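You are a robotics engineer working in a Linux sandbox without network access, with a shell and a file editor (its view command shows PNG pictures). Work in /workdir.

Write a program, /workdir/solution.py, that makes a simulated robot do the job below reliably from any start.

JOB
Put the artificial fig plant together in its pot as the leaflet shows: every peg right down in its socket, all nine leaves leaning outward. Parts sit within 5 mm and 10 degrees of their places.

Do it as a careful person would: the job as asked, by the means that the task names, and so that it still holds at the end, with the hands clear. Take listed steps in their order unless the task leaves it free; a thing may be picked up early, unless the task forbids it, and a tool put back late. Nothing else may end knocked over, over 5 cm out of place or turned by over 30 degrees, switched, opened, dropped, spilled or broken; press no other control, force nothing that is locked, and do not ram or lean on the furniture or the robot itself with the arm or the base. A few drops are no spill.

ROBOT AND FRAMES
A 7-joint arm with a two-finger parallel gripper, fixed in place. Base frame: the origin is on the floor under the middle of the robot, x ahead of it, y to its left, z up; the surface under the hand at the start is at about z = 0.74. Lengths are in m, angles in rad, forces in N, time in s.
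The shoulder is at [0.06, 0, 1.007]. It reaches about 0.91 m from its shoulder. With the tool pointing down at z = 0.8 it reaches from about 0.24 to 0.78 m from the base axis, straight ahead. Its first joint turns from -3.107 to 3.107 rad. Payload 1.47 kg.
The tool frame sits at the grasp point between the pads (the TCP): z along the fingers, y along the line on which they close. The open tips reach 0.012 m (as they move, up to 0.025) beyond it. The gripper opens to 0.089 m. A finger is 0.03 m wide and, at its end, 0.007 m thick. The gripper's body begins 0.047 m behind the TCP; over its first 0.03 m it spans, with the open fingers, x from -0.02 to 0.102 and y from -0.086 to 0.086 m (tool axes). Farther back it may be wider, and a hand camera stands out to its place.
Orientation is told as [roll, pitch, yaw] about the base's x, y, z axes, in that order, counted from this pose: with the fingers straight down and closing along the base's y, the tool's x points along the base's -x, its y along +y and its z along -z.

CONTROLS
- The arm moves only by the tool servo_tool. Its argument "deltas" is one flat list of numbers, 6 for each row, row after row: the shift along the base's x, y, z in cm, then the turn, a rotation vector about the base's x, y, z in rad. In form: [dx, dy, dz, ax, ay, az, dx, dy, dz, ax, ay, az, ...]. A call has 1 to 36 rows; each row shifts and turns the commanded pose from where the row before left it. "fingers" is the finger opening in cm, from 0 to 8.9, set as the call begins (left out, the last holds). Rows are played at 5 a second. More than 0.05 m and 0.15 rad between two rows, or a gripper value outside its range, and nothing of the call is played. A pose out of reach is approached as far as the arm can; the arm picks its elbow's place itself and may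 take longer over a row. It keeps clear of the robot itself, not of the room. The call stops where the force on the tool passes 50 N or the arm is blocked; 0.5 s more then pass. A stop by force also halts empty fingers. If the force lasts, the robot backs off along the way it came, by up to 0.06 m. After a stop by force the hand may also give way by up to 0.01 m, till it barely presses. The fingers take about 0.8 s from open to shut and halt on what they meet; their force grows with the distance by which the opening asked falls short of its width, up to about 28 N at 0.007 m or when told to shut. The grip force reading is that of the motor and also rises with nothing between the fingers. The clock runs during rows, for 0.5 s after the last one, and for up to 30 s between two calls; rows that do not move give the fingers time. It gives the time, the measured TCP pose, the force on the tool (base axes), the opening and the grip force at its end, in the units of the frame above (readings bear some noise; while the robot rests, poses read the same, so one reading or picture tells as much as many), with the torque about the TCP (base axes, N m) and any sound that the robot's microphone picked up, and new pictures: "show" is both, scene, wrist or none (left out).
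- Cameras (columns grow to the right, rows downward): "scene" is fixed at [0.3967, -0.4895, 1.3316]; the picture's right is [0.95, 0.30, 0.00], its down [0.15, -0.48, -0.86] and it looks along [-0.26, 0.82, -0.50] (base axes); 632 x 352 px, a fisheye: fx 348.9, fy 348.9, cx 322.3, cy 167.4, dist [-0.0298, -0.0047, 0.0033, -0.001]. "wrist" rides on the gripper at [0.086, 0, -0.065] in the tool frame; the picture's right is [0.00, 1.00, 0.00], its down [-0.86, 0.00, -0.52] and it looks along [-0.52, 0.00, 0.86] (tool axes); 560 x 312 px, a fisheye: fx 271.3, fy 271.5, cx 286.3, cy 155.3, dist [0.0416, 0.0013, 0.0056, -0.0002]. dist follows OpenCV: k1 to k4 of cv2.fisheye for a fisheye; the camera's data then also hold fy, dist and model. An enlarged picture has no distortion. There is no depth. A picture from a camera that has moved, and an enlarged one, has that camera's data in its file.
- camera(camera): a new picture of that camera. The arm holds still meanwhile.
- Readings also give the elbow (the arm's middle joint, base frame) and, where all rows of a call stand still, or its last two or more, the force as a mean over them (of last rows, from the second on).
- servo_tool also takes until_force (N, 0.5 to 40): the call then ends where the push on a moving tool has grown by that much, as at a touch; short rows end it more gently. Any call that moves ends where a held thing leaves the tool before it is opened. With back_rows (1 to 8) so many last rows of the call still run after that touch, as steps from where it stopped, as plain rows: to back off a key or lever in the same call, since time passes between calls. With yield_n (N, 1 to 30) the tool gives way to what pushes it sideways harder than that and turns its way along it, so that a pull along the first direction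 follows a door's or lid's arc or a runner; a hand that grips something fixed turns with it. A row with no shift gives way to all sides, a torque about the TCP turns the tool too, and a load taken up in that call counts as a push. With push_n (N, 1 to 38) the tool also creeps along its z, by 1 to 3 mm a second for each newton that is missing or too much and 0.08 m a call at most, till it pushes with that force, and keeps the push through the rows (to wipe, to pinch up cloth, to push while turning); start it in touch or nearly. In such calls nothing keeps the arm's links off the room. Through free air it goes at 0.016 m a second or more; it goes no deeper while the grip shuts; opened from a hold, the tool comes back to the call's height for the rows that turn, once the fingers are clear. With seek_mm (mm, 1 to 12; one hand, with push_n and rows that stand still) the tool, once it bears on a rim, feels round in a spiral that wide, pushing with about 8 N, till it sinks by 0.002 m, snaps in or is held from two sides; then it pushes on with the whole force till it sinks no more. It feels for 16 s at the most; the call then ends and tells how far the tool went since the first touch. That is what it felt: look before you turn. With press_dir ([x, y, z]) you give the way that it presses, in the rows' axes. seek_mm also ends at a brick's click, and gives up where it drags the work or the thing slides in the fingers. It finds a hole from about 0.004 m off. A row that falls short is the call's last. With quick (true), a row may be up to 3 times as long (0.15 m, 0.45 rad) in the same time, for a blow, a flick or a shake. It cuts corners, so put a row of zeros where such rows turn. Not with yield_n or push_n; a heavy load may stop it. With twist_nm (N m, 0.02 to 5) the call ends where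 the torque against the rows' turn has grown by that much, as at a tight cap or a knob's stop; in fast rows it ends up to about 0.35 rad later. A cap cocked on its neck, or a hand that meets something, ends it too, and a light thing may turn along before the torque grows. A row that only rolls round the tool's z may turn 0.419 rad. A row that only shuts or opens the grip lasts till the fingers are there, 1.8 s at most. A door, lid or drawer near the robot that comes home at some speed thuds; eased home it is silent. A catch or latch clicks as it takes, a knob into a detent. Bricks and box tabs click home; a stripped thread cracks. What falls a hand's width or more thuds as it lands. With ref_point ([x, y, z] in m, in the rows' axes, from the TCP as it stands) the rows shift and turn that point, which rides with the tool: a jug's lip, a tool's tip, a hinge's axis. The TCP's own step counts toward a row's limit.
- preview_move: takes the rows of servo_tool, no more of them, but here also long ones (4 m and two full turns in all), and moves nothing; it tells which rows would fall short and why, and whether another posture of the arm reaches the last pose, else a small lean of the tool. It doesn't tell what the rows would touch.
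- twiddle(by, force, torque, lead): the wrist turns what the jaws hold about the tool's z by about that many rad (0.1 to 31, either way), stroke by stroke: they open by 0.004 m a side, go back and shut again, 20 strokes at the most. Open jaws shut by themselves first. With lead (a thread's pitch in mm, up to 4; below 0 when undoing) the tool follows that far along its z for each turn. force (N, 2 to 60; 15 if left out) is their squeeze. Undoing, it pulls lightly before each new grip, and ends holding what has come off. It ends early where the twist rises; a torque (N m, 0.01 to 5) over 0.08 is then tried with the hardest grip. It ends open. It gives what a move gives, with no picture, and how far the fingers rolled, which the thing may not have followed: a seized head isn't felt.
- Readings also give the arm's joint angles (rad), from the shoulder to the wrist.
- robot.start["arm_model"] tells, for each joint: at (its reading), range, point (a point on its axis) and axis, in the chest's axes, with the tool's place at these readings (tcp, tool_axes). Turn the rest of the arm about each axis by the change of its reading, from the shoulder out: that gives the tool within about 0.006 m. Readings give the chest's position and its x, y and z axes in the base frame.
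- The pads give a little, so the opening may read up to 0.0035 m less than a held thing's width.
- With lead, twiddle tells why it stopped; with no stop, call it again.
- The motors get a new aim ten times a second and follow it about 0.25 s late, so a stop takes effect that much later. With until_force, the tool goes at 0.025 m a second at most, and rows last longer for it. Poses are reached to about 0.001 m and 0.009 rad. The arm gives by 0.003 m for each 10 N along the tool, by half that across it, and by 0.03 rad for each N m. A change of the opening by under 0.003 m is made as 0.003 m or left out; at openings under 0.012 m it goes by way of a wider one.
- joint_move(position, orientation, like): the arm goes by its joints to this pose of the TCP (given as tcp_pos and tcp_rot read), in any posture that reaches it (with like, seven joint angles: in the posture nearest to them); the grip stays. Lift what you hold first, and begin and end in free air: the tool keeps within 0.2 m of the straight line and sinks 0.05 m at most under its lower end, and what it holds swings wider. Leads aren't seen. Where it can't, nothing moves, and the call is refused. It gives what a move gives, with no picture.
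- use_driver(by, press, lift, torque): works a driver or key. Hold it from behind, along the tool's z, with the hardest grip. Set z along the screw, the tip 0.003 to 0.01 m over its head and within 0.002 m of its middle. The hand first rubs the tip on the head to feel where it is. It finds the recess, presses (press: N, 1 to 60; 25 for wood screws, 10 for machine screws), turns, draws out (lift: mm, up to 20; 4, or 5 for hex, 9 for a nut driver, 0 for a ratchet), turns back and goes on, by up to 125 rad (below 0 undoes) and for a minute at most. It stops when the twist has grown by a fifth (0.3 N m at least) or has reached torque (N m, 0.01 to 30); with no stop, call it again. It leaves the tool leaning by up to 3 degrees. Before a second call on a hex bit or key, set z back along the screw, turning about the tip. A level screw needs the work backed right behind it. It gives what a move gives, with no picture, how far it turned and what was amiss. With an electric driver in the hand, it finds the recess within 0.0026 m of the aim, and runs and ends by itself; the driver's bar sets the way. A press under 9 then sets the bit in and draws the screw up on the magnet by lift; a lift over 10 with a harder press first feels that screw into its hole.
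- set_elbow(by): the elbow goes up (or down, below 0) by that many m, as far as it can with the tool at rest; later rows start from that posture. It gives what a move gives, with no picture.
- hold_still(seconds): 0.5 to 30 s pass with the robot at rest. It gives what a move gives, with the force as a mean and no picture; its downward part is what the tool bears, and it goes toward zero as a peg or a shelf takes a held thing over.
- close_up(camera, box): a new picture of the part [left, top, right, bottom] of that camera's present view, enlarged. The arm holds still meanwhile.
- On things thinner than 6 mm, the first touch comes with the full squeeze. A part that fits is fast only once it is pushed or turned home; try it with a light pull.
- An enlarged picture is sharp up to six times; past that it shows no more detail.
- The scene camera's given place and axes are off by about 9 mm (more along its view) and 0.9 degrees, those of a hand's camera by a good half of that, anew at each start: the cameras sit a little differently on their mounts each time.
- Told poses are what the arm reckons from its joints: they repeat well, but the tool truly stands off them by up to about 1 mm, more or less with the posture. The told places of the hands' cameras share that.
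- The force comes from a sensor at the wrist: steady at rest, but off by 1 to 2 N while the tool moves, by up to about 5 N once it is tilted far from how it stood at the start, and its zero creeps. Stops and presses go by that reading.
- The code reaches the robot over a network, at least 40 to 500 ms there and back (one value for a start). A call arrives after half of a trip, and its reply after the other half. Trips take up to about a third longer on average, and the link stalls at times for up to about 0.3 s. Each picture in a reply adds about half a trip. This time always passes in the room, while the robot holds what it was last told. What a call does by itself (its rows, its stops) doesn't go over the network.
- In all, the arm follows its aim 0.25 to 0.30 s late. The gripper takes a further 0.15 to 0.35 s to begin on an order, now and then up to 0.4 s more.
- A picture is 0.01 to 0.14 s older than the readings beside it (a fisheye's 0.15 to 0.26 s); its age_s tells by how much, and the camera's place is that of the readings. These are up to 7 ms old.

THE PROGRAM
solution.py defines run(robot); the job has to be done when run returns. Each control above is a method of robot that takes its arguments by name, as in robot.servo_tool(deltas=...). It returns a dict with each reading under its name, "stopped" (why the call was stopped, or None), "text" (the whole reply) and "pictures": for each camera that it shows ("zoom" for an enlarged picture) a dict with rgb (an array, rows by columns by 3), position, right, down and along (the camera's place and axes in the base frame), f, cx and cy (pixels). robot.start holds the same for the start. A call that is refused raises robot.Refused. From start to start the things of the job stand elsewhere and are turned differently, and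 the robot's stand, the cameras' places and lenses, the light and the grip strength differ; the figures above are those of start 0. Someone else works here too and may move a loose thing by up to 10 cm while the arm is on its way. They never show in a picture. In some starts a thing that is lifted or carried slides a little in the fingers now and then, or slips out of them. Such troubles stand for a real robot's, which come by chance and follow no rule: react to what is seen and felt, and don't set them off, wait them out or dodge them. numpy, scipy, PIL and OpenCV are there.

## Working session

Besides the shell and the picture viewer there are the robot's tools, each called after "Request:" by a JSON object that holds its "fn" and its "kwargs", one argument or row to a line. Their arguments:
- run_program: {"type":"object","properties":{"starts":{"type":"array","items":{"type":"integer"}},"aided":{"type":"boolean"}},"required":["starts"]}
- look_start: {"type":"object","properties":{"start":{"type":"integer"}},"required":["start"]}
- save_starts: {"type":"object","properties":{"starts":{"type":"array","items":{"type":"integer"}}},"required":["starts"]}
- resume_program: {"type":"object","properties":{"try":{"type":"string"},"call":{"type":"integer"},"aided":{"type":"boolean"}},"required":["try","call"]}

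Start 0 reads:
time: 0.0
tcp_pos: [0.3896, 0.0386, 1.0588]
tcp_rot: [0.0, 0.0, 0.0]
wrist_force: [0.0, 0.0, 0.0]
moment: [0.0, 0.0, 0.0]
width: 0.0888
grip_force: 0.0
joint angles: [1.312, -0.85, -0.789, 2.206, -0.562, 1.606, -2.438]
elbow: [0.046, -0.1989, 1.228]
chest position: [0.0001, -0.0002, 1.0071]
chest axes: [[1.0, -0.0002, 0.0], [0.0002, 1.0, 0.0], [0.0, 0.0, 1.0]]
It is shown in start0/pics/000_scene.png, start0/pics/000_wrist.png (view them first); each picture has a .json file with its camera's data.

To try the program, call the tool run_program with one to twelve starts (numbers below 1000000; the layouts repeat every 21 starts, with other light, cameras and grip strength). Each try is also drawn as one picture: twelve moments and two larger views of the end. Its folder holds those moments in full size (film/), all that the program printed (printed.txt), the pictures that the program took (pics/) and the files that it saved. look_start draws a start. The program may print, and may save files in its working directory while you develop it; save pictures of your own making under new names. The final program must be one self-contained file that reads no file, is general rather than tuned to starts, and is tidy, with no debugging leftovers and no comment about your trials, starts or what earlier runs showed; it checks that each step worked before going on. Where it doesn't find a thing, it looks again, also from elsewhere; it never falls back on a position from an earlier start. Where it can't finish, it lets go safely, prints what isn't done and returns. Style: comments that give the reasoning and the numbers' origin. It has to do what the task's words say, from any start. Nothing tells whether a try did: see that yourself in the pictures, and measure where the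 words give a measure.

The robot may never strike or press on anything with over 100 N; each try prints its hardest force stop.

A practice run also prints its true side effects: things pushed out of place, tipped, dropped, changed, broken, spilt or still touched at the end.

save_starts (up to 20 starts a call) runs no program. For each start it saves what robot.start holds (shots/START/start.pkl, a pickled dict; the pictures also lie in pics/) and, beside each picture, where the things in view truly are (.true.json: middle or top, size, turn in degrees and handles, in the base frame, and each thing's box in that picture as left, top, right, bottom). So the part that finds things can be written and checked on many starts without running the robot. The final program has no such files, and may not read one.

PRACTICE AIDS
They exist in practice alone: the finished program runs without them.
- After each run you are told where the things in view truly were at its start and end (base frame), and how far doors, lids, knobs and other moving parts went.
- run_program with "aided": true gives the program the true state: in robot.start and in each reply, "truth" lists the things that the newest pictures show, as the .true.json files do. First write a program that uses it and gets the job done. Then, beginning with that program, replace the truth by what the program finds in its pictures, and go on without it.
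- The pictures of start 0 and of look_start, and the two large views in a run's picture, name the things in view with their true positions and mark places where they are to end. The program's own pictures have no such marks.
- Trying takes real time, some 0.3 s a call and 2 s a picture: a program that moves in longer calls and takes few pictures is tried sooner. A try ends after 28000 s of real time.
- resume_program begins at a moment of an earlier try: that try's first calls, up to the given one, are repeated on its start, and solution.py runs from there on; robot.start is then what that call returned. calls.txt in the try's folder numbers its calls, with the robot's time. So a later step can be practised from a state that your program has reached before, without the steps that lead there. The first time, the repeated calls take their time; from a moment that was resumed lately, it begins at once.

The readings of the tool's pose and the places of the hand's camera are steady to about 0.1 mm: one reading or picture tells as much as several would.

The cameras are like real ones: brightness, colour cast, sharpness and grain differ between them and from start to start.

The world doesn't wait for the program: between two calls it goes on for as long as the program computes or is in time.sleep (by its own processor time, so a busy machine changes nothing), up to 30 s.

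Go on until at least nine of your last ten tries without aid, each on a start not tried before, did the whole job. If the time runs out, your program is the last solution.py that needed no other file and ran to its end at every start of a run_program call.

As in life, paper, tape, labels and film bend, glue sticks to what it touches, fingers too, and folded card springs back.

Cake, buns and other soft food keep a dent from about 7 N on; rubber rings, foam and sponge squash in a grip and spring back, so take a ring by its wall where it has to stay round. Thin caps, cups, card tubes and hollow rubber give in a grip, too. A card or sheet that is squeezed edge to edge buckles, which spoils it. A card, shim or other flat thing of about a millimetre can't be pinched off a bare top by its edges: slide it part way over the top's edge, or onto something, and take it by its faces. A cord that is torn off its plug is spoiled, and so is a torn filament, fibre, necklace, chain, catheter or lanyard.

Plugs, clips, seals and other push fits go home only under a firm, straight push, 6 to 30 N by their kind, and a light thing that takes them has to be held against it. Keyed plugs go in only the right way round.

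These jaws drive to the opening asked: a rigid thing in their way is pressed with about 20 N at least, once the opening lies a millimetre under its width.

```bash
cd /workdir; ls -laR . | head -50; cat start0/pics/*.json; nproc; free -g; python3 -c "import sys; print(sys.version)"; pip list 2>/dev/null
```

```text
.:
total 16
drwxr-xr-x  4 agent agent 4096 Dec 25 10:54 .
drwxr-xr-x 22 root  root  4096 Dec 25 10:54 ..
drwxr-xr-x  2 agent agent 4096 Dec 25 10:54 pics
drwxr-xr-x  3 agent agent 4096 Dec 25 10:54 start0

./pics:
total 8
drwxr-xr-x 2 agent agent 4096 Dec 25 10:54 .
drwxr-xr-x 4 agent agent 4096 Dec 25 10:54 ..

./start0:
total 12
drwxr-xr-x 3 agent agent 4096 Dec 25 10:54 .
drwxr-xr-x 4 agent agent 4096 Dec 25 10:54 ..
drwxr-xr-x 2 agent agent 4096 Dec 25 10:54 pics

./start0/pics:
total 628
drwxr-xr-x 2 agent agent   4096 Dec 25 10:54 .
drwxr-xr-x 3 agent agent   4096 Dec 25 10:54 ..
-rw-r--r-- 1 agent agent    273 Jan  1  1970 000_scene.json
-rw-r--r-- 1 agent agent 355768 Jan  1  1970 000_scene.png
-rw-r--r-- 1 agent agent    272 Jan  1  1970 000_wrist.json
-rw-r--r-- 1 agent agent 268991 Jan  1  1970 000_wrist.png
{"position": [0.3967, -0.4895, 1.3316], "right": [0.9542, 0.299, 0.0], "down": [0.1508, -0.4812, -0.8635], "along": [-0.2582, 0.824, -0.5043], "f": 348.9, "cx": 322.3, "cy": 167.4, "fy": 348.9, "dist": [-0.0298, -0.0047, 0.0033, -0.001], "model": "fisheye", "age_s": 0.199}{"position": [0.3024, 0.0386, 1.1238], "right": [0.0002, 1.0, -0.0009], "down": [0.8563, 0.0003, 0.5164], "along": [0.5164, -0.0009, -0.8563], "f": 271.3, "cx": 286.3, "cy": 155.3, "fy": 271.5, "dist": [0.0416, 0.0013, 0.0056, -0.0002], "model": "fisheye", "age_s": 0.233}2
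               total        used        free      shared  buff/cache   available
Mem:               3           0           3           0           0           3
Swap:              0           0           0
3.13.15 (main, Aug  5 2026, 12:25:43) [GCC 15.3.0]
```

View /workdir/start0/pics/000_scene.png

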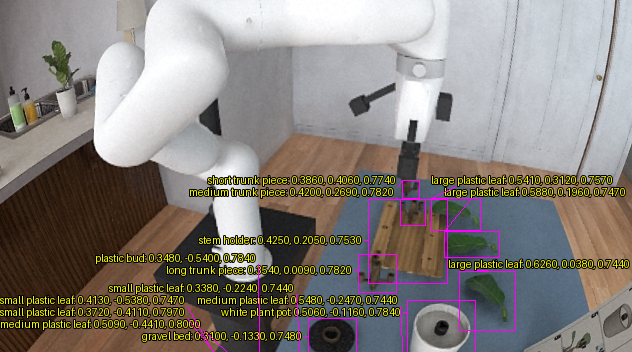

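View /workdir/start0/pics/000_wrist.png

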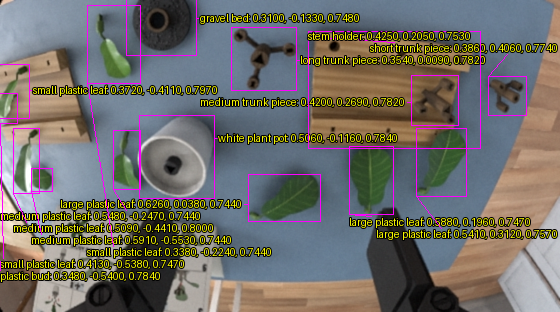

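Request:
{"fn": "save_starts", "kwargs": {
  "starts": [0,1,2,3,4,5,6,7,8,9,10,11,12,13,14,15,16,17,18,19]
}}

```text
shots/0: start.pkl, pics/000_scene.true.json, pics/000_wrist.true.json
shots/1: start.pkl, pics/000_scene.true.json, pics/000_wrist.true.json
shots/2: start.pkl, pics/000_scene.true.json, pics/000_wrist.true.json
shots/3: start.pkl, pics/000_scene.true.json, pics/000_wrist.true.json
shots/4: start.pkl, pics/000_scene.true.json, pics/000_wrist.true.json
shots/5: start.pkl, pics/000_scene.true.json, pics/000_wrist.true.json
shots/6: start.pkl, pics/000_scene.true.json, pics/000_wrist.true.json
shots/7: start.pkl, pics/000_scene.true.json, pics/000_wrist.true.json
shots/8: start.pkl, pics/000_scene.true.json, pics/000_wrist.true.json
shots/9: start.pkl, pics/000_scene.true.json, pics/000_wrist.true.json
shots/10: start.pkl, pics/000_scene.true.json, pics/000_wrist.true.json
shots/11: start.pkl, pics/000_scene.true.json, pics/000_wrist.true.json
shots/12: start.pkl, pics/000_scene.true.json, pics/000_wrist.true.json
shots/13: start.pkl, pics/000_scene.true.json, pics/000_wrist.true.json
shots/14: start.pkl, pics/000_scene.true.json, pics/000_wrist.true.json
shots/15: start.pkl, pics/000_scene.true.json, pics/000_wrist.true.json
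shots/16: start.pkl, pics/000_scene.true.json, pics/000_wrist.true.json
shots/17: start.pkl, pics/000_scene.true.json, pics/000_wrist.true.json
shots/18: start.pkl, pics/000_scene.true.json, pics/000_wrist.true.json
shots/19: start.pkl, pics/000_scene.true.json, pics/000_wrist.true.json
```

Request:
{"fn": "look_start", "kwargs": {
  "start": 1
}}

```text
time: 0.0
tcp_pos: [0.3858, 0.1603, 1.1183]
tcp_rot: [-0.002, 0.0, 0.0]
wrist_force: [0.0, 0.0, 0.0]
moment: [0.0, 0.0, 0.0]
width: 0.0888
grip_force: 0.0
joint angles: [1.267, -0.478, -0.595, 1.967, -0.262, 1.581, -2.419]
elbow: [0.059, -0.101, 1.2869]
chest position: [-0.0, -0.0, 1.0069]
chest axes: [[1.0, -0.0002, 0.0], [0.0002, 1.0, 0.0], [0.0, 0.0, 1.0]]
pictures: runs/002_start1/pics/000_scene.png, runs/002_start1/pics/000_wrist.png
```

```bash
cd /workdir; python3 -c "
import pickle
d=pickle.load(open('shots/0/start.pkl','rb'))
for k,v in d.items():
    if k=='pictures':
        for c,p in v.items(): print(c,{a:(b if a!='rgb' else b.shape) for a,b in p.items()})
    else: print(k,v)
"; cat shots/0/pics/000_wrist.true.json; echo; cat shots/0/pics/000_scene.true.json; python3 -c "
import numpy, scipy, cv2, PIL; print(numpy.__version__, scipy.__version__, cv2.__version__, PIL.__version__)
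import importlib
for m in ['torch','sklearn','matplotlib','numba','skimage','jax','mujoco']:
    try: importlib.import_module(m); print(m,'ok')
    except Exception as e: print(m,'no')
"; which gcc g++ cc
```

```text
stopped None
text time: 0.0
tcp_pos: [0.3896, 0.0386, 1.0588]
tcp_rot: [0.0, 0.0, 0.0]
wrist_force: [0.0, 0.0, 0.0]
moment: [0.0, 0.0, 0.0]
width: 0.0888
grip_force: 0.0
joint angles: [1.312, -0.85, -0.789, 2.206, -0.562, 1.606, -2.438]
elbow: [0.046, -0.1989, 1.228]
chest position: [0.0001, -0.0002, 1.0071]
chest axes: [[1.0, -0.0002, 0.0], [0.0002, 1.0, 0.0], [0.0, 0.0, 1.0]]
time 0.0
tcp_pos [0.3896, 0.0386, 1.0588]
tcp_rot [0.0, 0.0, 0.0]
wrist_force [0.0, 0.0, 0.0]
moment [0.0, 0.0, 0.0]
width 0.0888
grip_force 0.0
joint angles [1.312, -0.85, -0.789, 2.206, -0.562, 1.606, -2.438]
elbow [0.046, -0.1989, 1.228]
chest position [0.0001, -0.0002, 1.0071]
chest axes [[1.0, -0.0002, 0.0], [0.0002, 1.0, 0.0], [0.0, 0.0, 1.0]]
scene {'position': array([ 0.3967, -0.4895,  1.3316]), 'right': array([0.9542, 0.299 , 0.    ]), 'down': array([ 0.1508, -0.4812, -0.8635]), 'along': array([-0.2582,  0.824 , -0.5043]), 'f': 348.9, 'cx': 322.3, 'cy': 167.4, 'fy': 348.9, 'dist': array([-0.0298, -0.0047,  0.0033, -0.001 ]), 'model': 'fisheye', 'age_s': 0.199, 'rgb': (352, 632, 3)}
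wrist {'position': array([0.3024, 0.0386, 1.1238]), 'right': array([ 2.e-04,  1.e+00, -9.e-04]), 'down': array([8.563e-01, 3.000e-04, 5.164e-01]), 'along': array([ 0.5164, -0.0009, -0.8563]), 'f': 271.3, 'cx': 286.3, 'cy': 155.3, 'fy': 271.5, 'dist': array([ 0.0416,  0.0013,  0.0056, -0.0002]), 'model': 'fisheye', 'age_s': 0.233, 'rgb': (312, 560, 3)}
arm_model {'at': [1.31196, -0.8505, -0.78854, 2.20575, -0.56287, 1.6064, -2.4384], 'range': [[-3.05433, 3.05433], [-2.02458, 2.05949], [-3.05433, 3.05433], [-0.05236, 3.15905], [-3.05433, 3.05433], [-1.65806, 3.10669], [-3.05433, 3.05433]], 'point': [[0.06, 0.0, 0.0], [0.06, 0.0, 0.0], [0.0036, -0.2129, 0.1933], [0.0459, -0.1988, 0.2211], [0.3319, -0.0103, 0.2987], [0.3319, -0.0103, 0.2987], [0.3898, 0.0388, 0.2016]], 'axis': [[0.0, 0.0, 1.0], [-0.9667, 0.2559, 0.0], [-0.1923, -0.7266, 0.6596], [-0.5616, 0.6327, 0.5332], [0.762, 0.6467, 0.0352], [-0.6471, 0.7624, -0.0001], [-0.0002, -0.0003, -1.0]], 'slides': [False, False, False, False, False, False, False], 'tcp': [0.3898, 0.0388, 0.0518], 'tool_axes': [[-1.0, -0.0006, 0.0002], [-0.0006, 1.0, -0.0003], [-0.0002, -0.0003, -1.0]]}
{"time_s": 0.0, "things": [{"name": "white plant pot", "centre": [0.506, -0.116, 0.784], "size": [0.103, 0.103, 0.089], "yaw": 167.0, "tilt": 0, "foot_top_z": [0.74, 0.829], "box": [139, 115, 214, 198]}, {"name": "gravel bed", "centre": [0.31, -0.133, 0.748], "size": [0.089, 0.089, 0.016], "yaw": 79.0, "tilt": 0, "foot_top_z": [0.74, 0.756], "box": [126, -18, 196, 55]}, {"name": "long trunk piece", "centre": [0.354, 0.009, 0.782], "size": [0.067, 0.076, 0.084], "yaw": -137.0, "tilt": 0, "foot_top_z": [0.74, 0.824], "box": [231, 27, 296, 90]}, {"name": "large plastic leaf", "centre": [0.626, 0.038, 0.744], "size": [0.119, 0.076, 0.098], "yaw": 125.0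, "tilt": 41, "foot_top_z": [0.668, 0.82], "box": [248, 174, 320, 221]}, {"name": "large plastic leaf", "centre": [0.588, 0.196, 0.747], "size": [0.119, 0.076, 0.098], "yaw": -172.0, "tilt": 39, "foot_top_z": [0.671, 0.822], "box": [349, 146, 393, 214]}, {"name": "large plastic leaf", "centre": [0.541, 0.312, 0.757], "size": [0.119, 0.076, 0.098], "yaw": 175.0, "tilt": 31, "foot_top_z": [0.684, 0.829], "box": [416, 128, 466, 196]}, {"name": "medium trunk piece", "centre": [0.42, 0.269, 0.782], "size": [0.06, 0.067, 0.075], "yaw": -133.0, "tilt": 0, "foot_top_z": [0.745, 0.82], "box": [411, 75, 458, 125]}, {"name": "medium plastic leaf", "centre": [0.548, -0.247, 0.744], "size": [0.087, 0.061, 0.102], "yaw": -15.0, "tilt": 52, "foot_top_z": [0.678, 0.81], "box": [113, 130, 140, 189]}, {"name": "medium plastic leaf", "centre": [0.509, -0.441, 0.8], "size": [0.087, 0.061, 0.102], "yaw": 1.0, "tilt": 4, "foot_top_z": [0.746, 0.854], "box": [13, 128, 39, 193]}, {"name": "medium plastic leaf", "centre": [0.591, -0.553, 0.744], "size": [0.087, 0.061, 0.102], "yaw": 87.0, "tilt": 52, "foot_top_z": [0.678, 0.81], "box": [31, 168, 52, 191]}, {"name": "short trunk piece", "centre": [0.386, 0.406, 0.774], "size": [0.052, 0.058, 0.067], "yaw": 125.0, "tilt": 0, "foot_top_z": [0.74, 0.807], "box": [488, 76, 526, 115]}, {"name": "small plastic leaf", "centre": [0.338, -0.224, 0.744], "size": [0.061, 0.045, 0.095], "yaw": 15.0, "tilt": 61, "foot_top_z": [0.695, 0.794], "box": [87, 5, 140, 83]}, {"name": "small plastic leaf", "centre": [0.372, -0.411, 0.797], "size": [0.061, 0.045, 0.095], "yaw": 1.0, "tilt": 3, "foot_top_z": [0.748, 0.847], "box": [-5, 64, 29, 118]}, {"name": "small plastic leaf", "centre": [0.413, -0.538, 0.747], "size": [0.061, 0.045, 0.095], "yaw": -70.0, "tilt": 64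, "foot_top_z": [0.699, 0.795], "box": [-10, 93, 17, 123]}, {"name": "plastic bud", "centre": [0.348, -0.54, 0.784], "size": [0.015, 0.015, 0.072], "yaw": -89.0, "tilt": 0, "foot_top_z": [0.748, 0.82], "box": [-33, 74, -9, 90]}, {"name": "stem holder", "centre": [0.425, 0.205, 0.753], "size": [0.24, 0.18, 0.026], "yaw": -90.0, "tilt": 0, "foot_top_z": [0.74, 0.766], "box": [308, 31, 480, 148]}]}
{"time_s": 0.0, "things": [{"name": "white plant pot", "centre": [0.506, -0.116, 0.784], "size": [0.103, 0.103, 0.089], "yaw": 167.0, "tilt": 0, "foot_top_z": [0.74, 0.829], "box": [407, 300, 475, 371]}, {"name": "gravel bed", "centre": [0.31, -0.133, 0.748], "size": [0.089, 0.089, 0.016], "yaw": 79.0, "tilt": 0, "foot_top_z": [0.74, 0.756], "box": [308, 318, 356, 357]}, {"name": "long trunk piece", "centre": [0.354, 0.009, 0.782], "size": [0.067, 0.076, 0.084], "yaw": -137.0, "tilt": 0, "foot_top_z": [0.74, 0.824], "box": [358, 254, 396, 292]}, {"name": "large plastic leaf", "centre": [0.626, 0.038, 0.744], "size": [0.119, 0.076, 0.098], "yaw": 125.0, "tilt": 41, "foot_top_z": [0.668, 0.82], "box": [459, 271, 515, 330]}, {"name": "large plastic leaf", "centre": [0.588, 0.196, 0.747], "size": [0.119, 0.076, 0.098], "yaw": -172.0, "tilt": 39, "foot_top_z": [0.671, 0.822], "box": [444, 231, 499, 257]}, {"name": "large plastic leaf", "centre": [0.541, 0.312, 0.757], "size": [0.119, 0.076, 0.098], "yaw": 175.0, "tilt": 31, "foot_top_z": [0.684, 0.829], "box": [431, 198, 480, 230]}, {"name": "medium trunk piece", "centre": [0.42, 0.269, 0.782], "size": [0.06, 0.067, 0.075], "yaw": -133.0, "tilt": 0, "foot_top_z": [0.745, 0.82], "box": [400, 199, 425, 225]}, {"name": "medium plastic leaf", "centre": [0.548, -0.247, 0.744], "size": [0.087, 0.061, 0.102], "yaw": -15.0, "tilt": 52, "foot_top_z":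 [0.678, 0.81], "box": [404, 384, 488, 442]}, {"name": "medium plastic leaf", "centre": [0.509, -0.441, 0.8], "size": [0.087, 0.061, 0.102], "yaw": 1.0, "tilt": 4, "foot_top_z": [0.746, 0.854], "box": [366, 479, 462, 531]}, {"name": "medium plastic leaf", "centre": [0.591, -0.553, 0.744], "size": [0.087, 0.061, 0.102], "yaw": 87.0, "tilt": 52, "foot_top_z": [0.678, 0.81]}, {"name": "short trunk piece", "centre": [0.386, 0.406, 0.774], "size": [0.052, 0.058, 0.067], "yaw": 125.0, "tilt": 0, "foot_top_z": [0.74, 0.807], "box": [402, 180, 419, 198]}, {"name": "small plastic leaf", "centre": [0.338, -0.224, 0.744], "size": [0.061, 0.045, 0.095], "yaw": 15.0, "tilt": 61, "foot_top_z": [0.695, 0.794], "box": [300, 366, 364, 388]}, {"name": "small plastic leaf", "centre": [0.372, -0.411, 0.797], "size": [0.061, 0.045, 0.095], "yaw": 1.0, "tilt": 3, "foot_top_z": [0.748, 0.847], "box": [296, 456, 343, 483]}, {"name": "small plastic leaf", "centre": [0.413, -0.538, 0.747], "size": [0.061, 0.045, 0.095], "yaw": -70.0, "tilt": 64, "foot_top_z": [0.699, 0.795], "box": [306, 517, 330, 547]}, {"name": "plastic bud", "centre": [0.348, -0.54, 0.784], "size": [0.015, 0.015, 0.072], "yaw": -89.0, "tilt": 0, "foot_top_z": [0.748, 0.82], "box": [262, 530, 279, 540]}, {"name": "stem holder", "centre": [0.425, 0.205, 0.753], "size": [0.24, 0.18, 0.026], "yaw": -90.0, "tilt": 0, "foot_top_z": [0.74, 0.766], "box": [368, 199, 447, 283]}]}2.3.5 1.16.1 4.12.0 12.3.0
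torch no
sklearn no
matplotlib no
numba no
skimage no
jax no
mujoco okwhich: no gcc in (/usr/local/sbin:/usr/local/bin:/usr/sbin:/usr/bin:/sbin:/bin)
which: no g++ in (/usr/local/sbin:/usr/local/bin:/usr/sbin:/usr/bin:/sbin:/bin)
which: no cc in (/usr/local/sbin:/usr/local/bin:/usr/sbin:/usr/bin:/sbin:/bin)
```

View /workdir/runs/002_start1/pics/000_wrist.png

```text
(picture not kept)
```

```bash
cd /workdir; mkdir -p tmp; python3 -c "
import pickle, numpy as np, cv2
ims=[]
for s in range(20):
    d=pickle.load(open(f'shots/{s}/start.pkl','rb'))
    im=d['pictures']['wrist']['rgb'].copy()
    cv2.putText(im,str(s),(5,20),0,0.7,(255,0,0),2)
    ims.append(im)
    print(s,d['tcp_pos'],d['tcp_rot'],d['joint angles'],d['chest position'],d['pictures']['scene']['position'],d['pictures']['wrist']['f'])
for k in range(2):
    M=np.vstack([np.hstack(ims[k*12+r*3:k*12+r*3+3]+[np.zeros_like(ims[0])]*(3-len(ims[k*12+r*3:k*12+r*3+3]))) for r in range(4)])
    cv2.imwrite(f'tmp/m{k}.png',M[...,::-1])
"
```

```text
0 [0.3896, 0.0386, 1.0588] [0.0, 0.0, 0.0] [1.312, -0.85, -0.789, 2.206, -0.562, 1.606, -2.438] [0.0001, -0.0002, 1.0071] [ 0.3967 -0.4895  1.3316] 271.3
1 [0.3858, 0.1603, 1.1183] [-0.002, 0.0, 0.0] [1.267, -0.478, -0.595, 1.967, -0.262, 1.581, -2.419] [-0.0, -0.0, 1.0069] [ 0.2252 -0.6398  1.3329] 271.3
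2 [0.377, -0.2686, 1.0976] [0.0, 0.0, 0.0] [-0.639, -0.209, -0.056, 1.888, -0.012, 1.463, 2.45] [-0.0001, 0.0001, 1.007] [0.2216 0.4878 1.4939] 271.3
3 [0.3356, 0.4108, 1.045] [0.0, 0.0, 0.002] [0.958, 0.052, 0.021, 1.756, -0.002, 1.335, -2.162] [-0.0001, 0.0, 1.0069] [0.3967 0.6411 1.4889] 271.3
4 [0.4388, -0.3043, 1.0261] [0.0, -0.002, 0.0] [-0.621, 0.024, -0.056, 1.843, 0.002, 1.274, 2.464] [0.0002, -0.0, 1.007] [0.2222 0.494  1.4875] 271.3
5 [0.3943, 0.3595, 1.0581] [-0.002, 0.002, 0.0] [0.798, 0.04, 0.024, 1.733, -0.002, 1.37, -2.32] [-0.0, -0.0002, 1.0072] [0.0545 0.5058 1.4881] 271.3
6 [0.4707, -0.0446, 1.0114] [0.0, 0.0, 0.0] [1.365, -0.742, -1.131, 2.093, -0.663, 1.452, -2.688] [0.0002, -0.0, 1.0072] [ 0.3945 -0.6433  1.3282] 271.3
7 [0.4526, -0.2835, 1.0374] [0.0, -0.002, 0.002] [-0.585, 0.016, -0.04, 1.82, 0.002, 1.306, 2.513] [-0.0001, -0.0, 1.0072] [0.396  0.4889 1.3331] 271.3
8 [0.3789, 0.0081, 1.0618] [0.002, 0.0, 0.0] [1.328, -0.981, -0.789, 2.215, -0.635, 1.705, -2.423] [0.0, 0.0002, 1.007] [ 0.4056 -0.6412  1.3312] 271.3
9 [0.3906, 0.3636, 1.072] [0.0, 0.0, 0.0] [0.812, 0.044, 0.023, 1.689, -0.002, 1.408, -2.307] [-0.0001, -0.0, 1.0071] [ 0.4012 -0.6472  1.485 ] 271.3
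10 [0.3992, -0.1106, 1.0712] [0.0, 0.0, 0.0] [-1.724, -0.909, 0.885, 2.089, 0.663, 1.7, 2.162] [-0.0001, -0.0002, 1.007] [0.3964 0.4967 1.4856] 271.3
11 [0.4559, 0.0775, 1.0186] [0.0, 0.004, 0.0] [0.937, -0.321, -0.656, 2.145, -0.202, 1.264, -2.772] [-0.0002, -0.0001, 1.0069] [ 0.0476 -0.6402  1.4896] 271.3
12 [0.4117, 0.1146, 1.0703] [0.0, 0.0, 0.0] [1.421, -0.616, -0.815, 2.087, -0.435, 1.513, -2.407] [0.0001, -0.0001, 1.0071] [0.2247 0.6382 1.3362] 271.3
13 [0.2658, 0.3931, 1.0211] [0.002, 0.0, 0.001] [1.065, -0.115, 0.023, 2.012, 0.003, 1.244, -2.056] [-0.0001, -0.0001, 1.0071] [0.3989 0.6466 1.4857] 271.3
14 [0.3923, 0.2158, 1.0578] [0.0, -0.004, 0.002] [0.977, -0.304, -0.342, 2.072, -0.105, 1.354, -2.471] [-0.0001, -0.0, 1.007] [ 0.3986 -0.638   1.4937] 271.3
15 [0.3908, -0.0264, 1.0694] [-0.001, 0.0, 0.002] [1.197, -0.901, -0.801, 2.168, -0.6, 1.672, -2.587] [0.0001, -0.0001, 1.0069] [0.2245 0.6474 1.4869] 271.3
16 [0.3741, -0.0584, 1.0751] [0.0, 0.0, 0.0] [-1.803, -1.229, 0.782, 2.136, 0.803, 1.965, 2.039] [0.0002, 0.0, 1.007] [ 0.3956 -0.6436  1.3284] 271.3
17 [0.3738, -0.3081, 1.0277] [0.0, 0.0, 0.0] [-0.784, -0.131, 0.005, 2.009, 0.002, 1.264, 2.365] [-0.0, 0.0001, 1.007] [0.0491 0.4892 1.4907] 271.3
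18 [0.4288, 0.05, 1.1109] [0.0, 0.0, -0.002] [1.447, -0.698, -0.869, 1.943, -0.517, 1.681, -2.491] [0.0001, -0.0, 1.007] [0.216  0.643  1.4892] 271.3
19 [0.4201, 0.1877, 1.0681] [-0.002, -0.002, -0.002] [1.197, -0.312, -0.609, 2.005, -0.18, 1.396, -2.498] [0.0001, 0.0, 1.0071] [ 0.4033 -0.6407  1.49  ] 271.3
```

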